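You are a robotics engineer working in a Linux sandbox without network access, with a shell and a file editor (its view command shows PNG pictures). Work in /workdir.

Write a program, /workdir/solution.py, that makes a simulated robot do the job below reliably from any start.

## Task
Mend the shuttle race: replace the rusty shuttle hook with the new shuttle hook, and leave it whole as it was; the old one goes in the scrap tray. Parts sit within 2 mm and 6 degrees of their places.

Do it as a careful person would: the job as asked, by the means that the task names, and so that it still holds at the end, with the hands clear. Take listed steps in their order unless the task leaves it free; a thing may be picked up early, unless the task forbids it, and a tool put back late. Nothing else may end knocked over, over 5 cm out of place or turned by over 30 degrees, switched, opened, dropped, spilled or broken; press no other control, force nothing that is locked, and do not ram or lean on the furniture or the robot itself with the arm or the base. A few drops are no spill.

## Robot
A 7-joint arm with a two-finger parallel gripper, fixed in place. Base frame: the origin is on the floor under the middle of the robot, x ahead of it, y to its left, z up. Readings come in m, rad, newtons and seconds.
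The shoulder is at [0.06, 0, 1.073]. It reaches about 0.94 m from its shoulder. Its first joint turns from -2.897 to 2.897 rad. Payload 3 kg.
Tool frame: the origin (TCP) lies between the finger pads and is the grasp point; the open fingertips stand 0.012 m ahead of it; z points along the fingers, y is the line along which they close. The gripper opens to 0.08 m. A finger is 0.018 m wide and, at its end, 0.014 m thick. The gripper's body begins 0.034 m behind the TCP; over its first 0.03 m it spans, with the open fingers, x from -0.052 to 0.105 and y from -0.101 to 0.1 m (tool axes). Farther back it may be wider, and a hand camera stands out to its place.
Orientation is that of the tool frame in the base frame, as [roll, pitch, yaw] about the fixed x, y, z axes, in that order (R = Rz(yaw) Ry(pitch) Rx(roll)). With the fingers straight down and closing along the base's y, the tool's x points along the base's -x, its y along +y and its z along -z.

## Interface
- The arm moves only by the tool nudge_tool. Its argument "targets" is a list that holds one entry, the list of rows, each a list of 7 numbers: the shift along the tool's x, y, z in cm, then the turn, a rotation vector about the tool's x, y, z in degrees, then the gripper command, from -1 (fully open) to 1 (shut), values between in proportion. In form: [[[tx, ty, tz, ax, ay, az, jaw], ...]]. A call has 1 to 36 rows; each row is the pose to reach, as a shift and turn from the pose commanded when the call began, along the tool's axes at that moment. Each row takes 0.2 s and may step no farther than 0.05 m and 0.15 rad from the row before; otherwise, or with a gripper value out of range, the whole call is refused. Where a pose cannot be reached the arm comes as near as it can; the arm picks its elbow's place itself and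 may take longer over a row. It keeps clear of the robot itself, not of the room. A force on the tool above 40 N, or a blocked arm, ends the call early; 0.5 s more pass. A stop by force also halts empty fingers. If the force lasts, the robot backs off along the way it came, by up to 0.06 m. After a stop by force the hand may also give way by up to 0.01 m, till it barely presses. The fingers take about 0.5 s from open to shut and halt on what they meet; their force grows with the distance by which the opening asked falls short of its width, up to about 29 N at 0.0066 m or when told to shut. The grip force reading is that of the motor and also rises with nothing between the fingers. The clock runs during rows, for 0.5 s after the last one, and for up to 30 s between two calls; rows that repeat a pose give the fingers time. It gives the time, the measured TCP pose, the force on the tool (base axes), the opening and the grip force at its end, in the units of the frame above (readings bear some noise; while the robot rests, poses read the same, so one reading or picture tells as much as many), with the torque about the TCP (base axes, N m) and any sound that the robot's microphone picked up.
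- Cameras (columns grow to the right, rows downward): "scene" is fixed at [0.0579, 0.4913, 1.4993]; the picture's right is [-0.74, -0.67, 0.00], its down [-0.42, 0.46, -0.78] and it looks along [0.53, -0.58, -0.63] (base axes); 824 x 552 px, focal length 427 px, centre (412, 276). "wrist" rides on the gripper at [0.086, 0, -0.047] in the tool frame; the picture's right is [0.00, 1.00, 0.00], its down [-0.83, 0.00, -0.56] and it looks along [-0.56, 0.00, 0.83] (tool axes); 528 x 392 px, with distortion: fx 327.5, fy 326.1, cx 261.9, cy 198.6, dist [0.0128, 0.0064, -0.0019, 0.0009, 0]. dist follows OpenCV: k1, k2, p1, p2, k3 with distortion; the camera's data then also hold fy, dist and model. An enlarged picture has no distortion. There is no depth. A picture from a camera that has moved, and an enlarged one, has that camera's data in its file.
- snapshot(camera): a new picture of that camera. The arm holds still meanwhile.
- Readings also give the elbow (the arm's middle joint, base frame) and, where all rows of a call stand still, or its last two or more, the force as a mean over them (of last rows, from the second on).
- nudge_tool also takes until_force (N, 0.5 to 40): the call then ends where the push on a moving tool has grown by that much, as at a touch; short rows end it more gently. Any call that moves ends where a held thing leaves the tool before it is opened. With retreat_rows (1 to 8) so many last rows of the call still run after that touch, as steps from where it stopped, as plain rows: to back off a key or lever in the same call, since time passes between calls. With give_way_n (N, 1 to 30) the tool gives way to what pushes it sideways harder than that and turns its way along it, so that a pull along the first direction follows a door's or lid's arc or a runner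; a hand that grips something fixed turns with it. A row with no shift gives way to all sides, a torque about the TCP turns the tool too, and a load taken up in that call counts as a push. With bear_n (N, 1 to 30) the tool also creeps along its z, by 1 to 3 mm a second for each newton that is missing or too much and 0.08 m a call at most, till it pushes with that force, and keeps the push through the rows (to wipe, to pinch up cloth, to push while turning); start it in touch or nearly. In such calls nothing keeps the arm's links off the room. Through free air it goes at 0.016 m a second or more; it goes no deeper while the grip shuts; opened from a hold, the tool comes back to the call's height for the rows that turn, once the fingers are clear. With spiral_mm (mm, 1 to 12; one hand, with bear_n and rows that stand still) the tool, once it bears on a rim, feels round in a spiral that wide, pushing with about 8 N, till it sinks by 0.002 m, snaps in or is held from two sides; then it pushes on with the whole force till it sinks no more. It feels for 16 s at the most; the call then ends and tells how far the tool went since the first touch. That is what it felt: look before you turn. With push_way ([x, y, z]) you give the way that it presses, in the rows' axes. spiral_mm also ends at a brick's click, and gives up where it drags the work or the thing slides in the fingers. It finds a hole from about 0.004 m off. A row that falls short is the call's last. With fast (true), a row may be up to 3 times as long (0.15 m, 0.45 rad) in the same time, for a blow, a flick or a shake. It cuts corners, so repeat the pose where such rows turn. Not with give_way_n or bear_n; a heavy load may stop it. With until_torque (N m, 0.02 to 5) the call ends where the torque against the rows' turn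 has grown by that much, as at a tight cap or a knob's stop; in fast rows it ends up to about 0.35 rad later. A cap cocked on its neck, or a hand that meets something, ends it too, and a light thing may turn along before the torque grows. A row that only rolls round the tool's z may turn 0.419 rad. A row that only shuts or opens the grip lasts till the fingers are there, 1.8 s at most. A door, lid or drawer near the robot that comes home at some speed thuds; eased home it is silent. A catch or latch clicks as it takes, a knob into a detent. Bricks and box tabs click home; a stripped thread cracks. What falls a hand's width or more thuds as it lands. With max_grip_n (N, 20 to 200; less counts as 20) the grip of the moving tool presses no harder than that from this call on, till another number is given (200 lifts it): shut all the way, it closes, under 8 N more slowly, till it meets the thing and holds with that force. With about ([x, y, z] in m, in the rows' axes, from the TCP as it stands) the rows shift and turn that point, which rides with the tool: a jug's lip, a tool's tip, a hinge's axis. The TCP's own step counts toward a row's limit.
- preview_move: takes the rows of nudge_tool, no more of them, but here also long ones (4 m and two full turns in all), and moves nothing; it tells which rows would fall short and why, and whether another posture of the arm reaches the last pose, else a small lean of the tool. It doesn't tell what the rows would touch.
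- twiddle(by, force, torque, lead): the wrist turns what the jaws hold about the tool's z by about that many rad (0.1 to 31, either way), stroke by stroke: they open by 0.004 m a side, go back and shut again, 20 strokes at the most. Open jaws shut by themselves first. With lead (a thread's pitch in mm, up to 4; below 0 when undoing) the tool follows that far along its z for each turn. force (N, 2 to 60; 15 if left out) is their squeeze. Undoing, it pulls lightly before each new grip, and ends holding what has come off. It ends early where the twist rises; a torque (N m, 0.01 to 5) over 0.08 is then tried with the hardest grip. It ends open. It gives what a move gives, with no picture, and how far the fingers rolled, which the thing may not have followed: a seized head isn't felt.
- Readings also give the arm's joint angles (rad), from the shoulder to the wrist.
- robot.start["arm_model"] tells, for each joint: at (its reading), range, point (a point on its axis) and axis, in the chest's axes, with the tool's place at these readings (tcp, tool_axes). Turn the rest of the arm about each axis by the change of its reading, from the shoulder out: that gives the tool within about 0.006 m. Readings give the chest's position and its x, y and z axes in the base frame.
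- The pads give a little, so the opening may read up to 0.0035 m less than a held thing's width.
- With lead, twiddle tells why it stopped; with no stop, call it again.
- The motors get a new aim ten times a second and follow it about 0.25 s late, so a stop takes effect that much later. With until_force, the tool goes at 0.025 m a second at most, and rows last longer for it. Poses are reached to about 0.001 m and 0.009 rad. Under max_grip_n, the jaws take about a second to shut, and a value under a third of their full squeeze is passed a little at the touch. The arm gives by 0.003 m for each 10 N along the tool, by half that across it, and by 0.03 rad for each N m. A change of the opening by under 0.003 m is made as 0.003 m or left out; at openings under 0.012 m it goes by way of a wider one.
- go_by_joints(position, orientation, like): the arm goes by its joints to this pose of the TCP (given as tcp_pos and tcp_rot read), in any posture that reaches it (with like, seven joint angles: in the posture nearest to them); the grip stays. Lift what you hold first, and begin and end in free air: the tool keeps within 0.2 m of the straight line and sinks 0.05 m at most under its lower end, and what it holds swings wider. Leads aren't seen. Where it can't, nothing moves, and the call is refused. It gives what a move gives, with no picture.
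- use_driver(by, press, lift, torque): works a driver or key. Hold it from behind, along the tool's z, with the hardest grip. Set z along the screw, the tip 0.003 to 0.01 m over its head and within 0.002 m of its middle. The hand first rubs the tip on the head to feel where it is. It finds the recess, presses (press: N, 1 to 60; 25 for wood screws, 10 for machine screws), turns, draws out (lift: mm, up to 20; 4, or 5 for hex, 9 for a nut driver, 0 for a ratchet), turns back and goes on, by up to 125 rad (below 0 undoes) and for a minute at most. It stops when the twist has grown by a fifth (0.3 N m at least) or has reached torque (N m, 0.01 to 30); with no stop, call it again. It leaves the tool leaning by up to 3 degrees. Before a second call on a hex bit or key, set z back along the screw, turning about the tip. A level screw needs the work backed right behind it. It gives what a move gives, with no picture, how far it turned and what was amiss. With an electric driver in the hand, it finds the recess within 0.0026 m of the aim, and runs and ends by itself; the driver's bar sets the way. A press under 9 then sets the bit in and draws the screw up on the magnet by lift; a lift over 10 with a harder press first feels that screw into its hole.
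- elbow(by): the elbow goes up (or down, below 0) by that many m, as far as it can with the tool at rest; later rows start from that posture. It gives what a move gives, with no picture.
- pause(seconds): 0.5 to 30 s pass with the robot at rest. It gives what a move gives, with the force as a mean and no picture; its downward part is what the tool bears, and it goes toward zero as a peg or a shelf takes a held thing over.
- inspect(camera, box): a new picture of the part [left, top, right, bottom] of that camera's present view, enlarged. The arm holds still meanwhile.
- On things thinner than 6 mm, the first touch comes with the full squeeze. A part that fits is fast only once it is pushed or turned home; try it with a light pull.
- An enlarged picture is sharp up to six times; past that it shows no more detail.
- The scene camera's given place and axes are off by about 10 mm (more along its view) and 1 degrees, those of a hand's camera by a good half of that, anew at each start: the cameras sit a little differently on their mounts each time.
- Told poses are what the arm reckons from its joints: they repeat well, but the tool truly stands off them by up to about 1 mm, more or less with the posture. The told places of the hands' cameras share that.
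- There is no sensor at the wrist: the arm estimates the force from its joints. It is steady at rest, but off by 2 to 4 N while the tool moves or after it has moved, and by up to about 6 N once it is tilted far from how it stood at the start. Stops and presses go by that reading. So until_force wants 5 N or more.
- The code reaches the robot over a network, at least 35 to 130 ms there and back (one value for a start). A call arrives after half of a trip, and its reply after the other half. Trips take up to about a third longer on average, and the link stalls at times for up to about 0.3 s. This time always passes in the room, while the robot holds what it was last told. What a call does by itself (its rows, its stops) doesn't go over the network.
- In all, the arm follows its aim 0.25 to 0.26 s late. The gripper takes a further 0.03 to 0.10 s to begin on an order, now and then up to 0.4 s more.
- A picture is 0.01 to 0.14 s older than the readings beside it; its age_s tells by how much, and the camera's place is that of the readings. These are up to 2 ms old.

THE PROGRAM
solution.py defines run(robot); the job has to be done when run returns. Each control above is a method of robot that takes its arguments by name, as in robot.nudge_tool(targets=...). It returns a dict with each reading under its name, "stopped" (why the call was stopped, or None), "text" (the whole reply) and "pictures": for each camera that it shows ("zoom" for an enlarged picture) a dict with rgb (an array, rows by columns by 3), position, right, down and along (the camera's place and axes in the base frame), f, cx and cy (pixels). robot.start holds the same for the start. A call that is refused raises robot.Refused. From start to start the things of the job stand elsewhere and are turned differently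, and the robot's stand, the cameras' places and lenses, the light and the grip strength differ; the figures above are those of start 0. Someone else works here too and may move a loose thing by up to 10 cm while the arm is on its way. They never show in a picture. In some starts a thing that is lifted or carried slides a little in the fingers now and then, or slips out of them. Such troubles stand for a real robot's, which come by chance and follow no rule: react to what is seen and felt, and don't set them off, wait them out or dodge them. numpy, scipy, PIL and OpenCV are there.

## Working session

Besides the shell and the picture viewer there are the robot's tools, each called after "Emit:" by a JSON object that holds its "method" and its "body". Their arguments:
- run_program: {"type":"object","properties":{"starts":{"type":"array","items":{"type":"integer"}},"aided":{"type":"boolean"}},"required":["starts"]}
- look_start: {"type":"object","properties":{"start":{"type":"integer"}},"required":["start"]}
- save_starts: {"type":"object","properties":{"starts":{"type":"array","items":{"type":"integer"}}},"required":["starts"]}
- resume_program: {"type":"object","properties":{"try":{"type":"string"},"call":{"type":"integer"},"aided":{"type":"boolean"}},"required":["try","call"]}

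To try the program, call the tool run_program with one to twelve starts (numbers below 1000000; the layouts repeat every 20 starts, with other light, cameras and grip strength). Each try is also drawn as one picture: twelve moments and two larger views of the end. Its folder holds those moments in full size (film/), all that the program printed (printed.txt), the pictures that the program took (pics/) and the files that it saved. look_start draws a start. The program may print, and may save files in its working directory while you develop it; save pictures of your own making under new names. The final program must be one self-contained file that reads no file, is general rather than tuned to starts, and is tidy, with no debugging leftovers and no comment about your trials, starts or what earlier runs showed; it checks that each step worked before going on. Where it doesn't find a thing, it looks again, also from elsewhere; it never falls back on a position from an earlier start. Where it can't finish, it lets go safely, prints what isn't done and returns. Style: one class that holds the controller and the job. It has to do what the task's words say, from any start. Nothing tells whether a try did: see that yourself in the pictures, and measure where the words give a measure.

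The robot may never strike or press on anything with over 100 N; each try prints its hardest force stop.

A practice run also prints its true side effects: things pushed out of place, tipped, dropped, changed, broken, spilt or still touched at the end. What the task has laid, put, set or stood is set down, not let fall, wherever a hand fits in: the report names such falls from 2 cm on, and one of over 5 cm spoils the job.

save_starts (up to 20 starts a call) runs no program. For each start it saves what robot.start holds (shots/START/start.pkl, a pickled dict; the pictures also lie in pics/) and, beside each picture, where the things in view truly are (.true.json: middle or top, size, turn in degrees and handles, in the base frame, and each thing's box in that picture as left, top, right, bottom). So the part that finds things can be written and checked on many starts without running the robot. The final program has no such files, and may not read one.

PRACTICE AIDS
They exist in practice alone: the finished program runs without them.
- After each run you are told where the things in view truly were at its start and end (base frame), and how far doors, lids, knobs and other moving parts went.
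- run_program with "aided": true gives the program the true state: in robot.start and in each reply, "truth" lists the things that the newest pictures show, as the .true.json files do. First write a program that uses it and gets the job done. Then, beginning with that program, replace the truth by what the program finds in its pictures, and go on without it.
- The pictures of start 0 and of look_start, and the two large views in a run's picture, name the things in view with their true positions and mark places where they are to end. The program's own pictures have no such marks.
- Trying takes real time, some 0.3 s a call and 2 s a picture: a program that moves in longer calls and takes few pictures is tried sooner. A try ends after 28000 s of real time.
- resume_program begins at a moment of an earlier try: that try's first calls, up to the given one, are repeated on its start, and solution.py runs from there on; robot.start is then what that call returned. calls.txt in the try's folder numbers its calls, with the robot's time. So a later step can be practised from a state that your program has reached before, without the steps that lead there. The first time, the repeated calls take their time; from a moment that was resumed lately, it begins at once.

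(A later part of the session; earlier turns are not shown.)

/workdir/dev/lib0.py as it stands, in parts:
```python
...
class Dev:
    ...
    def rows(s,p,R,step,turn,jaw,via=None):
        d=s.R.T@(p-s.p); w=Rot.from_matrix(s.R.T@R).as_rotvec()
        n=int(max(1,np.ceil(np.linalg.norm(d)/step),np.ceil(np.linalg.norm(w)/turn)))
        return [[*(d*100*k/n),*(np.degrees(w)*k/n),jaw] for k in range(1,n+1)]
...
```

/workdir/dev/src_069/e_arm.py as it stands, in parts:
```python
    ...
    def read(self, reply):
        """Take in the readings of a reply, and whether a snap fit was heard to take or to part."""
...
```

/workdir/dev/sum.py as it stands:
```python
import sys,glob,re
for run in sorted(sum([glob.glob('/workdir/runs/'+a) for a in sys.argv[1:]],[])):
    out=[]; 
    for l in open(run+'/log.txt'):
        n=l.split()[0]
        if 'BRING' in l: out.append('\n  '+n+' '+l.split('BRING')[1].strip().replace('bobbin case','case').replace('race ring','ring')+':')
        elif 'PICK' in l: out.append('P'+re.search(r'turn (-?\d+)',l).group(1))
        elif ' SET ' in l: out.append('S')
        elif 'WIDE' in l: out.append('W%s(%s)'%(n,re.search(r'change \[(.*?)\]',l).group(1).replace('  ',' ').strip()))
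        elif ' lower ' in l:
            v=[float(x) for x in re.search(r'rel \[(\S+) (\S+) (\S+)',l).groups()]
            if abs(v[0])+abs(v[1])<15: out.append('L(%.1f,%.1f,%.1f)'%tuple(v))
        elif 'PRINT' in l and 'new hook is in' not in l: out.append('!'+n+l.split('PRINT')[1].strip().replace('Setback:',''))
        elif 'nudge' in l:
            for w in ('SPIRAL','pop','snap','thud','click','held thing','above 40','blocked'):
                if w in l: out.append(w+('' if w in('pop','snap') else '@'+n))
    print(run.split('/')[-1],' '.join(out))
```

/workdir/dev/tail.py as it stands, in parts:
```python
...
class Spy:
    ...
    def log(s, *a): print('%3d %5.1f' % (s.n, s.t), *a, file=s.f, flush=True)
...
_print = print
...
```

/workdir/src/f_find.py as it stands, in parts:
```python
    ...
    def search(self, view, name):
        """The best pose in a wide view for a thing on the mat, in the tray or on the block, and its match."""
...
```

```bash
cd /workdir; for r in 073_start402 074_start402 075_start232 076_start402 077_start232; do echo "--- $r"; cat runs/$r/printed.txt | cut -c1-170; done; grep -n "PICK race ring" -A14 runs/056_start232/log.txt | cut -c1-200 | head -40; grep -n "pop" runs/072_start402/log.txt | cut -c1-200
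```

```text
--- 073_start402
slow 826.9 [2.7, 1.2, -16.7] [-0.13, 0.31, 0.14] None 
 back 824.0 [4.8, -3.0, -4.8] [-0.3, 0.4, 0.2] None 
quick 831.1 [3.2, -0.1, -17.7] [-0.16, 0.29, 0.0] None 
 back 823.7 [0.5, 0.4, -12.8] [-0.06, 0.07, 0.1] None 
quick 839.2 [0.2, 1.9, -16.7] [-0.19, -0.07, 0.14] None 
 back 823.8 [1.5, 4.1, -13.2] [-0.3, 0.15, 0.13] None 
rock y 832.4 [1.6, 2.4, -0.7] [-0.34, 0.09, 0.17] pop 
--- 074_start402
tension 823.9 [1.8, 5.9, -8.1] [-0.04, 0.27, 0.24] None 
twist3 823.9 [3.0, 0.8, -10.6] [-0.13, 0.31, 0.3] None 
twist-3 824.0 [3.9, 1.1, -12.8] [-0.08, 0.29, 0.17] None 
twist3 827.3 [1.4, 2.5, 1.1] [-0.33, 0.12, 0.08] pop 
--- 075_start232
tension 824.3 [0.1, 0.4, -6.4] [0.1, 0.0, 0.09] None 
twist3 824.3 [-0.6, 1.0, -7.1] [0.08, -0.06, 0.16] None 
twist-3 824.3 [-0.2, 0.0, -6.1] [0.05, 0.01, 0.04] None 
twist3 824.4 [-0.3, 1.0, -6.8] [0.12, 0.06, 0.07] None 
twist-3 824.4 [0.0, 0.2, -7.2] [0.01, 0.1, -0.02] None 
twist0 824.4 [-0.3, 1.5, -7.2] [0.05, 0.05, 0.09] None 
 back 824.4 [-1.3, -3.9, 1.6] [-0.03, 0.07, 0.07] None 
tension 824.4 [-0.3, 0.3, -6.0] [0.06, 0.07, 0.06] None 
rock x3 825.7 [-0.6, 1.7, -4.2] [-0.04, 0.26, -0.03] None 
--- 076_start402
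rock 0 twist 3.5 827.1 [0.5, 2.2, -15.1] None 
 back 823.9 [1.1, -3.1, -4.0] None 
rock 2.5 twist 0 827.1 [0.4, -0.1, -15.1] None 
 back 827.0 [1.0, -7.8, 1.6] None 
rock 2 twist 3 829.0 [0.9, 1.2, -11.5] None 
 back 829.0 [1.1, -7.1, 5.0] None 
rock 0 twist 3.5 833.0 [1.9, 2.2, 2.8] None stopped in row 17: the held thing left t
--- 077_start232
rock 0 twist 3.5 827.4 [0.6, 0.0, -15.0] None 
 back 824.2 [-1.1, -7.4, -5.1] None 
rock 2.5 twist 0 828.0 [0.9, 0.9, -12.4] None 
 back 828.0 [-0.6, -6.4, 2.2] None 
rock 2 twist 3 833.4 [0.8, 1.0, 3.1] None stopped in row 15: the held thing left t
116: 62  73.6 PICK race ring [200.4 779.8 824.3 y-38.2 t0.0] turn -30 room 10.0 reach 14.0
117- 63  75.2    nudge 2 [ 0.    0.    0.    0.    0.    0.   -0.85]  -> [200.3 780.  869.4] F [1.2, -0.1, 0.7] w 73.8  
118- 64  76.3    nudge 2 [ 0.19  0.5  29.09  0.16  0.3  -0.18 -0.85]  -> [200.6 779.9 840.6] F [0.6, 0.2, 1.8] w 73.8  
119- 65  77.8    nudge 5 [-0.28  0.71 16.29 -0.08 -0.1  -0.06 -0.85] feel -> [199.9 779.2 823.8] F [0.0, 0.4, 0.9] w 73.8  
120- 66  79.7    nudge 2 [0. 0. 0. 0. 0. 0. 1.]  -> [200.  779.3 824.1] F [-0.2, 0.3, 1.3] w 56.9  pop
121- 67  79.7   look [200.7 779.4 824.1 y-38.3 t0.1]
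122- 67  79.7  hold 67  race ring grip [-0.01  0.01 13.33] change [0.41 0.01 0.01] [-0.    0.03 -0.  ] m 0.81 [200.7 779.4 810.8 y81.8 t0.0] TRUE [199.0 780.0 811.0 y82.0 t0]
123- 68  81.5    nudge 6 [-0.   -0.01 -8.5   0.    0.    0.    1.  ]  -> [200.  778.  824.4] F [0.1, -0.2, -14.3] w 56.7  snap
124- 69  82.6    nudge 3 [-0.03  0.    8.5   0.    0.    0.    1.  ]  -> [199.7 779.  824.2] F [-0.6, -3.7, 1.0] w 56.7  
125- 70  84.4    nudge 6 [ 0.02 -0.01 -8.5   0.    0.    0.    1.  ]  -> [199.5 778.5 827. ] F [0.0, 0.7, -15.1] w 56.7  
126- 71  85.5    nudge 3 [-0.02  0.    8.5   0.    0.    0.    1.  ]  -> [199.3 778.8 824.3] F [0.2, -4.1, -3.9] w 56.7  
127- 72  87.3    nudge 6 [ 0.   -0.01 -8.5   0.    0.    0.    1.  ]  -> [200.4 779.  827. ] F [-0.3, 0.9, -14.1] w 56.7  
128- 73  88.5    nudge 3 [-0.02  0.    8.5   0.    0.    0.    1.  ]  -> [200.  779.3 824.4] F [-1.5, -4.9, -4.7] w 56.7  
129- 74  89.9    nudge 2 [ 0.    0.    0.    0.    0.    0.   -0.85]  -> [200.1 779.5 824.9] F [0.3, 1.2, 2.0] w 73.6  
130- 75  91.4    nudge 5 [  0.    -0.16 -45.    -0.    -0.    -0.    -0.85]  -> [199.6 779.  868.6] F [0.2, 0.5, 0.9] w 73.6  
--
147: 83 106.0 PICK race ring [201.2 779.8 824.2 y22.0 t0.1] turn 30 room 10.0 reach 14.1
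148- 84 107.6    nudge 2 [ 0.    0.    0.    0.    0.    0.   -0.85]  -> [200.5 777.4 869.6] F [0.2, 0.5, 1.1] w 73.6  
149- 85 108.6    nudge 2 [ 1.18 -1.8  29.26 -0.02  0.41 -0.36 -0.85]  -> [200.9 780.5 841.2] F [0.1, 0.5, 1.7] w 73.6  
150- 86 110.1    nudge 5 [-0.54  0.95 16.86 -0.09 -0.05  0.09 -0.85] feel -> [200.2 779.2 823.5] F [0.0, -0.5, 1.7] w 73.6  
151- 87 112.0    nudge 2 [0. 0. 0. 0. 0. 0. 1.]  -> [200.1 779.5 823.8] F [0.0, -0.8, 1.9] w 56.9  
152- 88 112.0   look [201.0 779.7 824.0 y22.1 t0.2]
153- 88 112.0  hold 88  race ring grip [ 0.17  0.03 12.88] change [-0.04  0.03 -0.4 ] [-0.    0.03  0.  ] m 0.83 [201.2 779.7 811.1 y82.0 t0.1] TRUE [200.0 780.0 811.0 y82.0 t0]
154- 89 113.8    nudge 6 [ 0.03  0.   -8.5   0.    0.    0.    1.  ]  -> [200.4 779.2 831.7] F [-0.2, 0.9, 0.7] w 56.7  pop
155- 90 115.2    nudge 4 [  0.06  -0.01 -19.86   0.     0.     0.     1.  ]  -> [200.4 779.3 852.2] F [-0.5, 1.4, -0.1] w 56.7  
156- 91 118.2    nudge 12 [-160.92  165.43   -0.11    0.02   -0.13  -44.99    1.  ]  -> [113.9 564.8 851.4] F [-0.3, 1.7, 1.3] w 56.7  
157- 92 118.2   look [114.6 565.7 851.8 y66.9 t0.3]
158- 92 118.2  hold 92  race ring grip [ 0.06  0.07 12.98] change [-0.11  0.04  0.1 ] [-0.    0.02 -0.  ] m 0.83 [114.8 565.7 838.8 y126.8 t0.3] TRUE [113.0 565.0 839.0 y127.0 t0]
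159- 92 118.2 SET race ring [114.0 566.0 776.8 y126.9 t0.0] room 10.3 reach 41.5
160- 93 119.2    nudge 2 [-0.13 -0.83 26.99  0.06 -0.25 -0.16  1.  ]  -> [113.2 565.7 823.9] F [-0.1, 0.5, 0.6] w 56.7  
161- 94 121.3    nudge 7 [-0.01  0.   30.16  0.35  0.13  0.22  1.  ] feel -> [113.3 565.4 793.9] F [0.3, 0.0, 1.6] w 56.7  
--
247:148 189.3 PICK race ring [113.3 566.5 790.7 y66.8 t0.0] turn 30 room 9.0 reach 41.7
248-149 191.1    nudge 2 [ 0.    0.    0.    0.    0.    0.   -0.85]  -> [112.5 566.3 861.9] F [0.2, 1.3, 1.4] w 73.6  
249-150 192.4    nudge 4 [-0.25  0.02 55.28  0.07 -0.15  0.02 -0.85]  -> [113.2 565.9 806.9] F [0.6, 1.5, 1.7] w 73.6  
250-151 194.0    nudge 5 [ 0.03 -0.64 16.28 -0.23  0.26  0.02 -0.85] feel -> [112.6 565.9 790.4] F [0.8, 1.9, 1.6] w 73.6  
251-152 196.0    nudge 2 [0. 0. 0. 0. 0. 0. 1.]  -> [112.6 565.8 790.4] F [0.7, 1.7, 1.5] w 56.9  
252-153 196.0   look [113.4 566.3 790.5 y66.9 t0.1]
253-153 196.0  hold 153  race ring grip [-0.12  0.03 13.53] change [-0.21  0.03  0.21] [0.   0.09 0.  ] m 0.79 [113.4 566.2 777.0 y126.8 t0.1] TRUE [112.0 566.0 777.0 y127.0 t0]
254-154 197.8    nudge 6 [-0.    0.02 -8.5   0.    0.    0.    1.  ]  -> [112.2 566.2 798.5] F [0.3, 1.5, 0.1] w 56.7  
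76: 31  42.1    nudge 6 [-0.02  0.05 -8.5   0.    0.    0.    1.  ]  -> [ 23.8 700.9 841.8] F [0.7, 2.3, -0.3] w 23.5  pop
391:236 360.3    nudge 6 [ 0.04 -0.02 -8.5   0.    0.    0.    1.  ]  -> [ 23.7 703.  832.3] F [-0.6, 2.7, 1.1] w 56.6  pop
```

```bash
cd /workdir; cp dev/src_069/g_job.py src/g_job.py; cat > dev/e25.py <<'E'

def run(robot):
    def go(tag, rows, **k):
        r = robot.nudge_tool(targets=[[[x / 10, y / 10, z / 10, a, b, c, 1] for x, y, z, a, b, c in rows]], **k)
        _print(tag, round(1000 * r['tcp_pos'][2], 1), r['force'], r.get('heard'), (r['stopped'] or '')[:40]); return r
    def pull(tag, rows, **k):
        r = go(tag, rows, max_grip_n=200, **k)
        if r['force'][2] > -8: return True
        go(' back', [[0, 0, -rows[-1][2] * s, 0, 0, -rows[-1][5] * s] for s in (0.33, 0.66, 1)])
    up = lambda z: [0, 0, -z, 0, 0, 0]
    if pull('slow', [up(8.5 * (k + 1) / 6) for k in range(6)]): return
    if pull('rock y', [up(3), up(5)] + [[0, 0, -5, 0, a, 0] for a in (3, 3, -3, -3, 3, 3, -3, -3, 0)] + [up(8.5)]): return
    if pull('slow', [up(8.5 * (k + 1) / 6) for k in range(6)]): return
E
dev/mk.sh tail e25
```

```text
1450 solution.py
```

Emit:
{"method": "resume_program", "body": {"try": "072_start402", "call": 88}}

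```text
start 402: the program ran to its end; ended at 141 s after 6 calls; force stops 0; side effects: race ring is still touched; picture: runs/078_start402/film.png
truly, at the start (base frame, m): race block middle [0.023, 0.701, 0.804], turned 99.0 degrees; new shuttle hook middle [0.018, 0.822, 0.784], turned -125.0 degrees; race ring middle [0.023, 0.701, 0.816], turned 99.0 degrees; bobbin case middle [0.011, 0.699, 0.823], turned 99.0 degrees; rusty shuttle hook middle [0.019, 0.7, 0.82], turned 99.0 degrees; race scrap top [0.069, 0.567, 0.781], turned 148.0 degrees; scrap tray middle [0.069, 0.567, 0.787], turned 148.0 degrees; thread spool middle [-0.106, 0.616, 0.809], turned -88.0 degrees; thread spool middle [-0.154, 0.568, 0.809], turned -9.0 degrees; thread spool middle [-0.106, 0.664, 0.809], turned -136.0 degrees; thread spool middle [-0.154, 0.616, 0.809], turned -171.0 degrees; thread spool middle [-0.106, 0.712, 0.809], turned 18.0 degrees; spool rack middle [-0.13, 0.64, 0.798], turned -90.0 degrees
truly, at the end (base frame, m): race block middle [0.023, 0.701, 0.804], turned 100.0 degrees; new shuttle hook middle [0.018, 0.822, 0.784], turned -125.0 degrees; green bobbin middle [0.094, 0.736, 0.783], turned 99.0 degrees; race ring middle [0.022, 0.701, 0.816], turned 100.0 degrees; bobbin case middle [0.132, 0.695, 0.785], turned 100.0 degrees; rusty shuttle hook middle [0.019, 0.7, 0.82], turned 100.0 degrees; race scrap top [0.069, 0.567, 0.781], turned 148.0 degrees; thread spool middle [-0.106, 0.664, 0.809], turned -136.0 degrees; scrap tray middle [0.069, 0.567, 0.787], turned 148.0 degrees; spool rack middle [-0.13, 0.64, 0.798], turned -90.0 degrees; tailor's chalk middle [-0.119, 0.83, 0.778], turned -70.0 degrees; button dish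 middle [-0.25, 0.81, 0.79], turned -90.0 degrees; leaflet middle [0.073, 1.137, 0.908], turned 86.0 degrees
slow 826.4 [2.4, 0.8, -16.4] None 
 back 823.8 [3.0, -4.2, -5.2] None 
rock y 827.1 [-0.2, 1.2, -16.9] None 
 back 825.6 [1.3, -5.1, -3.3] None 
slow 827.3 [-0.3, 1.1, -16.9] None 
 back 825.5 [0.8, -4.7, -3.5] None
```

Emit:
{"method": "resume_program", "body": {"try": "072_start402", "call": 109}}

```text
start 402: the program ran to its end; ended at 175 s after 6 calls; force stops 0; side effects: race ring is still touched; picture: runs/079_start402/film.png
truly, at the start (base frame, m): race block middle [0.023, 0.701, 0.804], turned 99.0 degrees; new shuttle hook middle [0.018, 0.822, 0.784], turned -125.0 degrees; race ring middle [0.023, 0.701, 0.816], turned 99.0 degrees; bobbin case middle [0.011, 0.699, 0.823], turned 99.0 degrees; rusty shuttle hook middle [0.019, 0.7, 0.82], turned 99.0 degrees; race scrap top [0.069, 0.567, 0.781], turned 148.0 degrees; scrap tray middle [0.069, 0.567, 0.787], turned 148.0 degrees; thread spool middle [-0.106, 0.616, 0.809], turned -88.0 degrees; thread spool middle [-0.154, 0.568, 0.809], turned -9.0 degrees; thread spool middle [-0.106, 0.664, 0.809], turned -136.0 degrees; thread spool middle [-0.154, 0.616, 0.809], turned -171.0 degrees; thread spool middle [-0.106, 0.712, 0.809], turned 18.0 degrees; spool rack middle [-0.13, 0.64, 0.798], turned -90.0 degrees
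truly, at the end (base frame, m): race block middle [0.024, 0.701, 0.804], turned 99.0 degrees; new shuttle hook middle [0.018, 0.822, 0.784], turned -125.0 degrees; green bobbin middle [0.094, 0.736, 0.783], turned 99.0 degrees; race ring middle [0.023, 0.701, 0.816], turned 99.0 degrees; bobbin case middle [0.132, 0.695, 0.785], turned 100.0 degrees; rusty shuttle hook middle [0.02, 0.701, 0.82], turned 99.0 degrees; race scrap top [0.069, 0.567, 0.781], turned 148.0 degrees; thread spool middle [-0.106, 0.712, 0.809], turned 18.0 degrees; thread spool middle [-0.106, 0.664, 0.809], turned -136.0 degrees; scrap tray middle [0.069, 0.567, 0.787], turned 148.0 degrees; thread spool middle [-0.106, 0.616, 0.809], turned -88.0 degrees; spool rack middle [-0.13, 0.64, 0.798], turned -90.0 degrees; button dish middle [-0.25, 0.81, 0.79], turned -90.0 degrees; leaflet middle [0.073, 1.137, 0.908], turned 86.0 degrees
slow 823.9 [0.0, 0.4, -15.6] None 
 back 823.7 [0.2, -5.4, -5.8] None 
rock y 826.0 [0.4, 0.8, -16.3] None 
 back 825.1 [1.0, -6.2, -1.6] None 
slow 826.8 [0.5, 0.6, -16.5] None 
 back 825.0 [0.7, -6.5, -2.4] None
```

Emit:
{"method": "resume_program", "body": {"try": "056_start232", "call": 67}}

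```text
start 232: the program ran to its end; ended at 90 s after 6 calls; force stops 0; side effects: race ring is still touched; picture: runs/080_start232/film.png
truly, at the start (base frame, m): race block middle [0.199, 0.78, 0.804], turned 82.0 degrees; new shuttle hook middle [0.212, 0.616, 0.784], turned 93.0 degrees; race ring middle [0.199, 0.78, 0.816], turned 82.0 degrees; bobbin case middle [0.187, 0.782, 0.823], turned 82.0 degrees; rusty shuttle hook middle [0.195, 0.78, 0.82], turned 82.0 degrees; race scrap top [0.09, 0.653, 0.781], turned -80.0 degrees; lid middle [-0.17, 0.565, 0.844], turned -90.0 degrees; small jar middle [-0.17, 0.565, 0.811], turned -90.0 degrees; thread spool middle [-0.054, 0.568, 0.809], turned -9.0 degrees; thread spool middle [-0.054, 0.616, 0.809], turned -171.0 degrees; button middle [-0.18, 0.638, 0.777], turned -40.0 degrees; button middle [-0.144, 0.637, 0.777], turned -87.0 degrees; button middle [-0.182, 0.675, 0.777], turned -67.0 degrees; thread spool middle [-0.054, 0.664, 0.809], turned -127.0 degrees; button middle [-0.142, 0.671, 0.777], turned -76.0 degrees; thread spool middle [-0.006, 0.616, 0.809], turned -88.0 degrees
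truly, at the end (base frame, m): race block middle [0.199, 0.779, 0.804], turned 81.0 degrees; new shuttle hook middle [0.212, 0.616, 0.784], turned 93.0 degrees; green bobbin middle [0.247, 0.695, 0.783], turned 82.0 degrees; race ring middle [0.199, 0.779, 0.816], turned 82.0 degrees; bobbin case middle [0.1, 0.759, 0.785], turned 82.0 degrees; rusty shuttle hook middle [0.195, 0.78, 0.82], turned 81.0 degrees; race scrap top [0.09, 0.653, 0.781], turned -80.0 degrees; scrap tray middle [0.09, 0.653, 0.787], turned -80.0 degrees; thread spool middle [-0.006, 0.616, 0.809], turned -88.0 degrees; spool rack middle [-0.03, 0.64, 0.798], turned -90.0 degrees; thread spool middle [-0.054, 0.664, 0.809], turned -127.0 degrees; thread spool middle [-0.054, 0.616, 0.809], turned -171.0 degrees; thread spool middle [-0.054, 0.568, 0.809], turned -9.0 degrees; leaflet middle [0.17, 1.134, 0.908], turned 87.0 degrees; button middle [-0.142, 0.671, 0.777], turned -76.0 degrees; button middle [-0.144, 0.637, 0.777], turned -87.0 degrees
slow 824.5 [-0.1, 0.4, -14.9] snap 
 back 824.3 [-0.8, -3.6, 0.9] None 
rock y 826.4 [1.0, 0.7, -13.5] None 
 back 826.4 [-0.6, -5.2, -1.5] None 
slow 826.4 [0.1, 0.9, -14.4] None 
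 back 826.4 [-1.0, -5.3, -1.6] None
```

```bash
cd /workdir; grep -n -E "PICK race ring|hold .* race ring|nudge 6 .*-8.5|nudge 2 \[0. 0. 0. 0. 0. 0. 1.\]" runs/072_start402/log.txt | sed -n 3,60p | cut -c1-150; echo; python3 - <<'E'
import glob,re
rows=[]
for run in sorted(glob.glob('/workdir/runs/0[5-7]*/log.txt')):
    L=open(run).read().split('\n')
    for i,l in enumerate(L):
        if 'PICK race ring' in l and ' 82' in l.split('[')[1].split('y')[0]:
            seg=L[i:i+9]
            shut=[x for x in seg if '[0. 0. 0. 0. 0. 0. 1.]' in x]
            pull=[x for x in seg if 'nudge 6' in x and '-8.5' in x]
            if shut and pull:
                rows.append((run.split('/')[-2], re.search(r'turn (-?\d+)',l).group(1), re.search(r'F (\[.*?\])',shut[0]).group(1), shut[0].split()[-1], re.search(r'F (\[.*?\])',pull[0]).group(1), pull[0].split()[-1]))
from collections import Counter
print(len(rows), Counter((r[3] if r[3] in('pop','snap') else '-', r[5] if r[5] in ('pop','snap') else '-') for r in rows))
print(Counter(r[1] for r in rows))
for r in rows:
    if r[5]!='pop': print(r)
E
```

```text
114: 48  82.1    nudge 2 [0. 0. 0. 0. 0. 0. 1.]  -> [ 88.2 697.3 799.7] F [0.2, 1.0, -0.8] w 24.1  
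143: 68 108.4    nudge 2 [0. 0. 0. 0. 0. 0. 1.]  -> [ 23.4 701.  833.8] F [0.7, 0.8, 0.8] w 19.0  
146: 70 110.3    nudge 6 [ 0.03 -0.03 -8.5   0.    0.    0.    1.  ]  -> [ 23.1 701.  842.1] F [1.5, 1.4, -1.0] w 18.8  
167: 83 124.0 PICK race ring [22.1 700.9 824.4 y39.8 t0.0] turn 30 room 10.1 reach 77.3
171: 87 130.5    nudge 2 [0. 0. 0. 0. 0. 0. 1.]  -> [ 22.8 700.9 823.6] F [1.4, 3.6, 1.4] w 56.8  
173: 88 130.5  hold 88  race ring grip [-0.17 -0.05 13.25] change [ 0.04 -0.05  0.24] [0.   0.05 0.  ] m 0.75 [22.4 700.5 810.7 y99.8 t0.0] TRUE [23.0
174: 89 132.4    nudge 6 [ 0.03  0.03 -8.5   0.    0.    0.    1.  ]  -> [ 22.7 700.3 825.9] F [2.4, 0.9, -16.4] w 56.6  
176: 91 135.5    nudge 6 [ 0.04  0.03 -8.5   0.    0.    0.    1.  ]  -> [ 22.5 700.5 826.8] F [0.7, 0.7, -16.6] w 56.6  
178: 93 138.5    nudge 6 [ 0.04  0.01 -8.5   0.    0.    0.    1.  ]  -> [ 22.9 700.8 827.4] F [0.8, 0.7, -16.3] w 56.6  
198:104 157.9 PICK race ring [22.4 700.5 823.5 y-20.5 t0.2] turn -30 room 9.7 reach 105.3
202:108 164.0    nudge 2 [0. 0. 0. 0. 0. 0. 1.]  -> [ 22.6 701.1 823.2] F [0.5, -2.8, 1.5] w 57.1  
204:109 164.0  hold 109  race ring grip [ 0.42 -0.07 12.72] change [ 0.12 -0.07 -0.26] [-0.    0.08  0.  ] m 0.76 [22.6 700.7 810.3 y99.5 t0.2] TRUE [
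205:110 166.0    nudge 6 [-0.03  0.02 -8.5   0.    0.    0.    1.  ]  -> [ 22.7 699.8 824.2] F [0.4, 0.4, -17.0] w 56.8  
207:112 169.0    nudge 6 [-0.03  0.06 -8.5   0.    0.    0.    1.  ]  -> [ 23.1 700.3 825.3] F [0.2, 0.3, -17.2] w 56.8  
209:114 172.1    nudge 6 [-0.03  0.01 -8.5   0.    0.    0.    1.  ]  -> [ 22.6 700.9 826.4] F [1.5, -0.1, -17.6] w 56.6  
229:125 188.5 PICK race ring [22.7 700.4 824.4 y-20.8 t0.3] turn -30 room 10.0 reach 105.4
233:129 195.0    nudge 2 [0. 0. 0. 0. 0. 0. 1.]  -> [ 23.4 700.7 823.9] F [0.6, 0.8, 1.6] w 56.8  
235:130 195.0  hold 130  race ring grip [-0.17 -0.03 13.28] change [ 0.04 -0.03  0.27] [-0.01  0.06  0.  ] m 0.77 [22.8 700.4 810.6 y99.2 t0.3] TRUE [
236:131 197.0    nudge 6 [ 0.   -0.03 -8.5   0.    0.    0.    1.  ]  -> [ 23.3 700.3 826. ] F [0.8, 1.7, -16.8] w 56.6  
238:133 200.0    nudge 6 [ 0.   -0.01 -8.5   0.    0.    0.    1.  ]  -> [ 23.2 701.1 827. ] F [0.3, 1.0, -17.4] w 56.6  
240:135 203.1    nudge 6 [ 0.   -0.01 -8.5   0.    0.    0.    1.  ]  -> [ 23.3 700.7 827. ] F [-0.8, 0.5, -17.9] w 56.6  
260:146 219.4 PICK race ring [22.1 700.2 823.9 y-140.7 t0.2] turn -150 room 10.1 reach 60.2
264:150 226.1    nudge 2 [0. 0. 0. 0. 0. 0. 1.]  -> [ 22.3 700.4 824.4] F [1.4, 1.5, 1.3] w 56.8  
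266:151 226.1  hold 151  race ring grip [-0.39 -0.05 13.87] change [-0.08 -0.05 -0.17] [ 0.    0.12 -0.  ] m 0.68 [22.1 700.4 810.6 y99.3 t0.1] TRUE [
267:152 228.0    nudge 6 [-0.05 -0.03 -8.5   0.    0.    0.    1.  ]  -> [ 22.5 700.3 825.4] F [1.1, 1.6, -16.6] w 56.6  
269:154 231.0    nudge 6 [-0.04 -0.03 -8.5   0.    0.    0.    1.  ]  -> [ 22.5 700.5 827. ] F [2.0, 2.4, -17.4] w 56.6  
271:156 234.1    nudge 6 [-0.04 -0.03 -8.5   0.    0.    0.    1.  ]  -> [ 22.3 701.4 827.1] F [2.7, 1.9, -17.2] w 56.6  
291:167 253.0 PICK race ring [21.9 701.7 824.6 y39.5 t0.1] turn 30 room 10.1 reach 77.6
295:171 259.0    nudge 2 [0. 0. 0. 0. 0. 0. 1.]  -> [ 22.8 701.4 824.8] F [1.0, -2.9, 2.4] w 56.8  
297:172 259.0  hold 172  race ring grip [ 0.02 -0.02 14.19] change [ 0.24 -0.02  0.33] [ 0.    0.02 -0.  ] m 0.77 [22.5 701.3 810.7 y99.5 t0.1] TRUE [
298:173 260.9    nudge 6 [-0.01  0.01 -8.5   0.    0.    0.    1.  ]  -> [ 22.5 702.  827.5] F [1.2, 1.1, -15.6] w 56.6  
300:175 264.0    nudge 6 [-0.02  0.01 -8.5   0.    0.    0.    1.  ]  -> [ 22.4 701.9 827.5] F [1.6, 0.8, -15.8] w 56.6  
302:177 267.0    nudge 6 [-0.02  0.01 -8.5   0.    0.    0.    1.  ]  -> [ 22.5 702.8 827.9] F [0.8, 0.6, -16.2] w 56.6  
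322:188 287.0 PICK race ring [22.7 702.1 824.3 y-0.9 t0.0] turn -10 room 7.1 reach 103.2
326:192 293.4    nudge 2 [0. 0. 0. 0. 0. 0. 1.]  -> [ 23.3 702.4 824. ] F [-0.3, -3.3, 4.0] w 56.6  
328:193 293.4  hold 193  race ring grip [-0.52 -0.02 13.32] change [-0.56 -0.02  0.11] [-0.   0.1  0. ] m 0.77 [22.2 702.0 810.7 y99.1 t0.2] TRUE [23.
329:194 295.4    nudge 6 [-0.01  0.02 -8.5   0.    0.    0.    1.  ]  -> [ 23.2 702.7 826.6] F [-0.4, 1.2, -14.8] w 56.6  
331:196 298.4    nudge 6 [-0.02  0.01 -8.5   0.    0.    0.    1.  ]  -> [ 23.6 702.5 827.2] F [-0.5, 2.1, -15.2] w 56.6  
333:198 301.4    nudge 6 [-0.02  0.02 -8.5   0.    0.    0.    1.  ]  -> [ 23.3 703.3 826.5] F [-0.8, 2.3, -14.6] w 56.6  
353:209 320.1 PICK race ring [22.7 703.4 824.4 y19.2 t0.1] turn 10 room 7.0 reach 97.7
357:213 326.2    nudge 2 [0. 0. 0. 0. 0. 0. 1.]  -> [ 23.5 703.4 824.7] F [0.1, -0.4, 0.2] w 56.6  
359:214 326.2  hold 214  race ring grip [-0.44 -0.04 13.95] change [ 0.19 -0.04  0.21] [ 0.    0.01 -0.  ] m 0.77 [22.9 703.4 810.7 y99.2 t0.1] TRUE [
360:215 328.1    nudge 6 [-0.03  0.01 -8.5   0.    0.    0.    1.  ]  -> [ 23.6 703.4 826. ] F [0.4, 1.3, -16.8] w 56.6  
362:217 331.2    nudge 6 [-0.03  0.01 -8.5   0.    0.    0.    1.  ]  -> [ 23.2 703.7 827.2] F [-0.1, 2.2, -16.4] w 56.6  
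364:219 334.2    nudge 6 [-0.03  0.01 -8.5   0.    0.    0.    1.  ]  -> [ 23.1 704.1 827.9] F [-0.5, 1.8, -15.9] w 56.6  
384:230 352.3 PICK race ring [22.7 702.7 823.9 y-20.9 t0.2] turn -30 room 9.8 reach 102.8
388:234 358.4    nudge 2 [0. 0. 0. 0. 0. 0. 1.]  -> [ 23.4 703.2 824.2] F [-1.8, 1.3, 0.8] w 56.8  
390:235 358.4  hold 235  race ring grip [-0.55 -0.02 13.38] change [-0.18 -0.02 -0.24] [-0.01  0.07 -0.  ] m 0.76 [22.7 703.0 810.6 y99.1 t0.2] TRUE [
391:236 360.3    nudge 6 [ 0.04 -0.02 -8.5   0.    0.    0.    1.  ]  -> [ 23.7 703.  832.3] F [-0.6, 2.7, 1.1] w 56.6  pop
397:241 366.1  hold 241  race ring grip [-0.63 -0.01 13.37] change [-0.07  0.01 -0.01] [-0.   -0.04 -0.  ] m 0.74 [133.5 640.5 837.9 y38.9 t0.1] TRUE 
418:255 391.9    nudge 2 [0. 0. 0. 0. 0. 0. 1.]  -> [ 25.  702.3 832. ] F [0.2, 2.2, 0.0] w 3.9  
421:257 393.9    nudge 6 [-0.02  0.   -8.5   0.    0.    0.    1.  ]  -> [ 25.2 702.1 840.4] F [0.3, 2.3, -2.1] w 3.6  
445:273 416.2    nudge 2 [0. 0. 0. 0. 0. 0. 1.]  -> [ 14.5 824.7 795.7] F [2.1, 0.6, -0.3] w 4.2  
487:295 455.5    nudge 2 [0. 0. 0. 0. 0. 0. 1.]  -> [ 77.  784.3 795. ] F [1.6, 0.0, 1.2] w 3.9  
490:297 457.4    nudge 6 [-0.   -0.01 -8.5   0.    0.    0.    1.  ]  -> [ 76.7 784.4 803.7] F [1.8, 0.1, -0.3] w 3.9  
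512:310 474.9 PICK race ring [133.6 639.2 790.2 y-81.0 t0.0] turn -30 room 10.3 reach 129.6
516:314 481.8    nudge 2 [0. 0. 0. 0. 0. 0. 1.]  -> [134.6 639.4 789.6] F [1.9, 1.9, 1.4] w 57.1  
518:315 481.8  hold 315  race ring grip [-0.54 -0.04 13.01] change [-0.24 -0.04  0.08] [0.01 0.07 0.  ] m 0.73 [133.9 639.5 776.6 y39.0 t0.1] TRUE [13

46 Counter({('-', 'pop'): 33, ('-', '-'): 7, ('pop', '-'): 5, ('pop', 'snap'): 1})
Counter({'-30': 33, '30': 10, '-150': 1, '-10': 1, '10': 1})
('056_start230', '-30', '[1.0, -0.6, 0.6]', 'pop', '[1.4, -0.7, -1.1]', '56.6')
('056_start232', '-30', '[-0.2, 0.3, 1.3]', 'pop', '[0.1, -0.2, -14.3]', 'snap')
('061_start5016', '-30', '[1.3, 1.7, 0.6]', 'pop', '[-0.6, -0.1, -1.5]', '57.0')
('069_start5025', '-30', '[3.5, 3.2, -1.3]', 'pop', '[-0.1, 1.0, -0.6]', '56.8')
('069_start5027', '-30', '[-2.4, 1.1, -0.9]', 'pop', '[-2.5, 2.2, -1.7]', '56.8')
('072_start400', '-30', '[1.2, 1.8, 0.9]', 'pop', '[0.9, -0.6, 0.5]', '56.5')
('072_start402', '30', '[1.4, 3.6, 1.4]', '56.8', '[2.4, 0.9, -16.4]', '56.6')
('072_start402', '-30', '[0.5, -2.8, 1.5]', '57.1', '[0.4, 0.4, -17.0]', '56.8')
('072_start402', '-30', '[0.6, 0.8, 1.6]', '56.8', '[0.8, 1.7, -16.8]', '56.6')
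('072_start402', '-150', '[1.4, 1.5, 1.3]', '56.8', '[1.1, 1.6, -16.6]', '56.6')
('072_start402', '30', '[1.0, -2.9, 2.4]', '56.8', '[1.2, 1.1, -15.6]', '56.6')
('072_start402', '-10', '[-0.3, -3.3, 4.0]', '56.6', '[-0.4, 1.2, -14.8]', '56.6')
('072_start402', '10', '[0.1, -0.4, 0.2]', '56.6', '[0.4, 1.3, -16.8]', '56.6')
```

```bash
cd /workdir; cat dev/vt.py; echo ----; cat dev/u4.py; echo ----; cat dev/mont.py; python3 dev/sum.py '072_start40[0456]' | cut -c1-600
```

```text
import pickle,glob,sys,os,time
W='/workdir/'
def source(parts=None):
    return ''.join(open(f).read() for f in sorted(glob.glob(W+'src/*.py')))
exec(source())
from PIL import Image
np.set_printoptions(precision=2,suppress=True,linewidth=170)
def load(f):
    d=pickle.load(open(sorted(glob.glob(W+'runs/'+f))[0],'rb')); v=ShuttleRace.view_of(d['pic'],d['w']*1000); v.truth=d['truth']; v.rgb=d['pic']['rgb']; v.name=f; return v
def new():
    s=ShuttleRace.__new__(ShuttleRace); s.lens=inv(MOUNT); return s
def tpose(v,n,z=None):
    t=v.truth[n]; c=np.array(t['centre'])*1000; T=level(c[0],c[1],t['foot_top_z'][0]*1000 if z is None else z,t['yaw'])
    return T@level(0,-4.2 if 'hook' in n else -12.3 if 'case' in n else 0,0)
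def draw(s,v,items,k=1.0,text=''):
    im=cv2.resize(v.rgb,None,fx=k,fy=k,interpolation=cv2.INTER_CUBIC)
    for pose,o in items:
        sh=s.unhidden(v,pose,o)
        for (u,w),b in zip(s.pixels(v,s.to_camera(v,pose),o),sh):
            cv2.circle(im,(int(((u+.5)*k-.5)*16),int(((w+.5)*k-.5)*16)),12,(255,0,0) if b else (255,255,0),-1,cv2.LINE_AA,4)
    cv2.putText(im,text,(4,14),0,0.45,(255,255,0),1); return im
def grid(ims,cols,f='dev/a.png',w=None):
    H=max(i.shape[0] for i in ims); Wd=max(i.shape[1] for i in ims); out=[]
    for i in ims:
        c=np.zeros((H,Wd,3),np.uint8); c[:i.shape[0],:i.shape[1]]=i; out.append(c)
    while len(out)%cols: out.append(np.zeros_like(out[0]))
    im=Image.fromarray(np.vstack([np.hstack(out[i:i+cols]) for i in range(0,len(out),cols)]))
    if w: im=im.resize((w,im.height*w//im.width),Image.LANCZOS)
    im.save(W+f)
def xyz(T): return np.array([*T[:3,3],yaw_of(T)])
----
import sys,json; sys.path.insert(0,'/workdir/dev')
from vt import *
run=W+'runs/066_start5014/'; m=pickle.load(open(run+'meta.pkl','rb')); s=new(); s.lens=m['lens']; ims=[]
fs=sorted(glob.glob(run+'pics/*zoom.png'))
for k in (0,3,4,9):
    f=fs[k]; j=json.load(open(f[:-4]+'.json')); j['rgb']=np.array(Image.open(f).convert('RGB')); v=s.view_of(j); im=j['rgb'].copy()
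    t=m['tall']; px=s.pixels(v,s.to_camera(v,np.eye(4)),t)
    for (u,w),p in zip(px,t):
        if abs(u)<3000 and abs(w)<3000: cv2.circle(im,(int(u),int(w)),2,(int(min(255,(p[2]-m['table'])*1.5)),255-int(min(255,(p[2]-m['table'])*1.5)),0),-1)
    ims+= [j['rgb'],im]
grid(ims[:2]+ims[2:4]+ims[6:8],2,w=1400)
t=m['tall']; near=t[norm(t[:,:2]-[60,802],axis=1)<125]; print(len(t),len(near)); print(near[np.argsort(norm(near[:,:2]-[60,802],axis=1))][:40].tolist())
----
import sys,glob,cv2,numpy as np
run,a,b=sys.argv[1],int(sys.argv[2]),int(sys.argv[3])
fs=sorted(glob.glob('/workdir/runs/'+run+'/pics/*zoom.png'))[a:b]
ims=[]
for f in fs:
    im=cv2.resize(cv2.imread(f),(396,294)); cv2.putText(im,f.split('/')[-1][:3],(5,20),0,0.7,(0,255,255),2); ims.append(im)
while len(ims)%4: ims.append(0*ims[0])
cv2.imwrite('/workdir/dev/m.png',np.vstack([np.hstack(ims[i:i+4]) for i in range(0,len(ims),4)]))
072_start400 
  23 case mat: P-12 pop !36DROP bobbin case 0.53 rel [-19.1 44.1 62.1 y0.1 t0.2] TRUE [663.8 437.6 770.0 y74.0 t52] !36 dropped. P171 S 
  64 bobbin mat: P-18 S 
  86 ring mat: P-30 pop !100DROP race ring 0.92 rel [43.4 82.2 63.2 y27.4 t0.3] TRUE [647.0 497.0 777.0 y100.0 t0] !100 dropped. 
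  109 rusty hook tray: P-0 S 
  134 new hook race: !148 the race block is not where it was. P-44 W171(0. 0. 0.) S P-20 !186 the race block is not where it was. S P20 L(-0.5,-0.5,9.0) L(0.3,-1.1,9.2) L(0.6,-1.9,8.6) !242 the race block is not where it was. S P-40 !270 the race block is not where it was. S P-0 !300 the race block is not where it was. S P-20 !327 the race block is not where it was. S P20 L(-1.2,-1.1,8.5) !363 the race block is not where it was. S P40 L(-1.1,-1.5,6.3) W399(-1.67 0.01 0.12) S P40 L(-0.1,-1.4,6.2) W427(-1.46 0.02 -0.11) S P40 L(0.2,-1.4,6.1) W458(-0.98 0.19 -0.41) L(0.9,-1.3,4.7) S P40 L(1.1,-1.
072_start404 
  23 case mat: P-12 pop S 
  41 bobbin mat: P-18 !56DROP bobbin 0.09 rel [-7.4 -5.8 61.3 y-0.0 t0.2] TRUE [173.0 784.0 815.0 y106.0 t37] !56 dropped. P-166 S 
  83 ring mat: P-30 pop S 
  102 rusty hook tray: P-0 !115DROP rusty hook 0.73 rel [-94.4 80.1 62.0 y-0.9 t0.1] TRUE [115.8 621.1 768.0 y-92.0 t132] !115 dropped. !152 the rusty hook was not found. !165 the rusty hook is not where it was. !191 the rusty hook is not where it was. !232 the rusty hook was not found. !275 the rusty hook is not where it was. !288 the rusty hook is not where it was. !326 the rusty hook is not where it was. !369 the rusty hook is not where it was. !402 the rusty hook is not where it was. !413 the rusty hook is not where it was. !447 the rusty hook is not where it was. !447Stopped: the rusty ho
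072_start405 
  23 case mat: P-12 pop S 
  41 bobbin mat: P-18 !56DROP bobbin 0.40 rel [-44.8 -33.9 62.3 y-0.1 t0.1] TRUE [143.0 760.0 801.0 y96.0 t0] !56 dropped. P-54 S 
  80 ring mat: P30 pop !97DROP race ring 0.09 rel [-15.0 -7.3 62.6 y-0.0 t0.2] TRUE [117.0 791.0 796.0 y92.0 t26] !97 dropped. P-171 S 
  128 rusty hook tray: P-0 !144DROP rusty hook 0.56 rel [-130.7 12.8 61.6 y-0.2 t0.1] TRUE [104.2 668.4 777.0 y96.0 t0] !144 dropped. P-30 W160(-0.09 -0.01 -0.16) S 
  168 new hook race: P-0 !182DROP new hook 0.19 rel [-104.6 41.9 61.4 y-29.1 t0.5] TRUE [75.9 693.4 777.0 y68.0 t0] !182 dropped. P-20 L(1.1,-1.6,4.3) L(0.8,-1.7,4.2) L(0.4,-1.4,4.1) L(0.2,-0.3,0.3) 
  230 ring race: P30 L(0.2,-0.1,2.2) snap 
  258 bobbin race: P-18 !273DROP bobbin 0.14 rel [-92.1 -71.8 62.4 y-0.9 t0.1] TRUE [212.0 701.0 773.0 y-64.0 t90] !273 dropped. P-162 !302 the fingers missed the bobbin. P18 !349 the fingers missed the bobbin. !357 the bobbin is not where it was. P54 !376 the fingers missed the bobbin. P-18 !403 the fingers missed the bobbin. P18 !432 the fingers missed the bobbin. P-18 !461 the fingers missed the bobbin. P-163 !477 row 1 steps farther than a row can; nothing moved. P81 !501 the fingers met something over the bobbin. P-106 W530(0. 0. 0.) S P-42 !544 the fingers met something over the bobbin. 
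072_start406 
  23 case mat: P-12 pop S 
  42 bobbin mat: P-18 !55DROP bobbin 0.04 rel [0.7 -3.5 61.6 y0.0 t0.1] TRUE [14.0 769.0 815.0 y100.0 t57] !55 dropped. !62 the bobbin is not where it was. !74 the bobbin is not where it was. !86 the bobbin is not where it was. !98 the bobbin is not where it was. !110 the bobbin is not where it was. !122 the bobbin is not where it was. !134 the bobbin is not where it was. !146 the bobbin is not where it was. !158 the bobbin is not where it was. !170 the bobbin is not where it was. !182 the bobbin is not where it was. !182Stopped: the bobbin is not where it was. Not done: bobbin to the mat, rac
```

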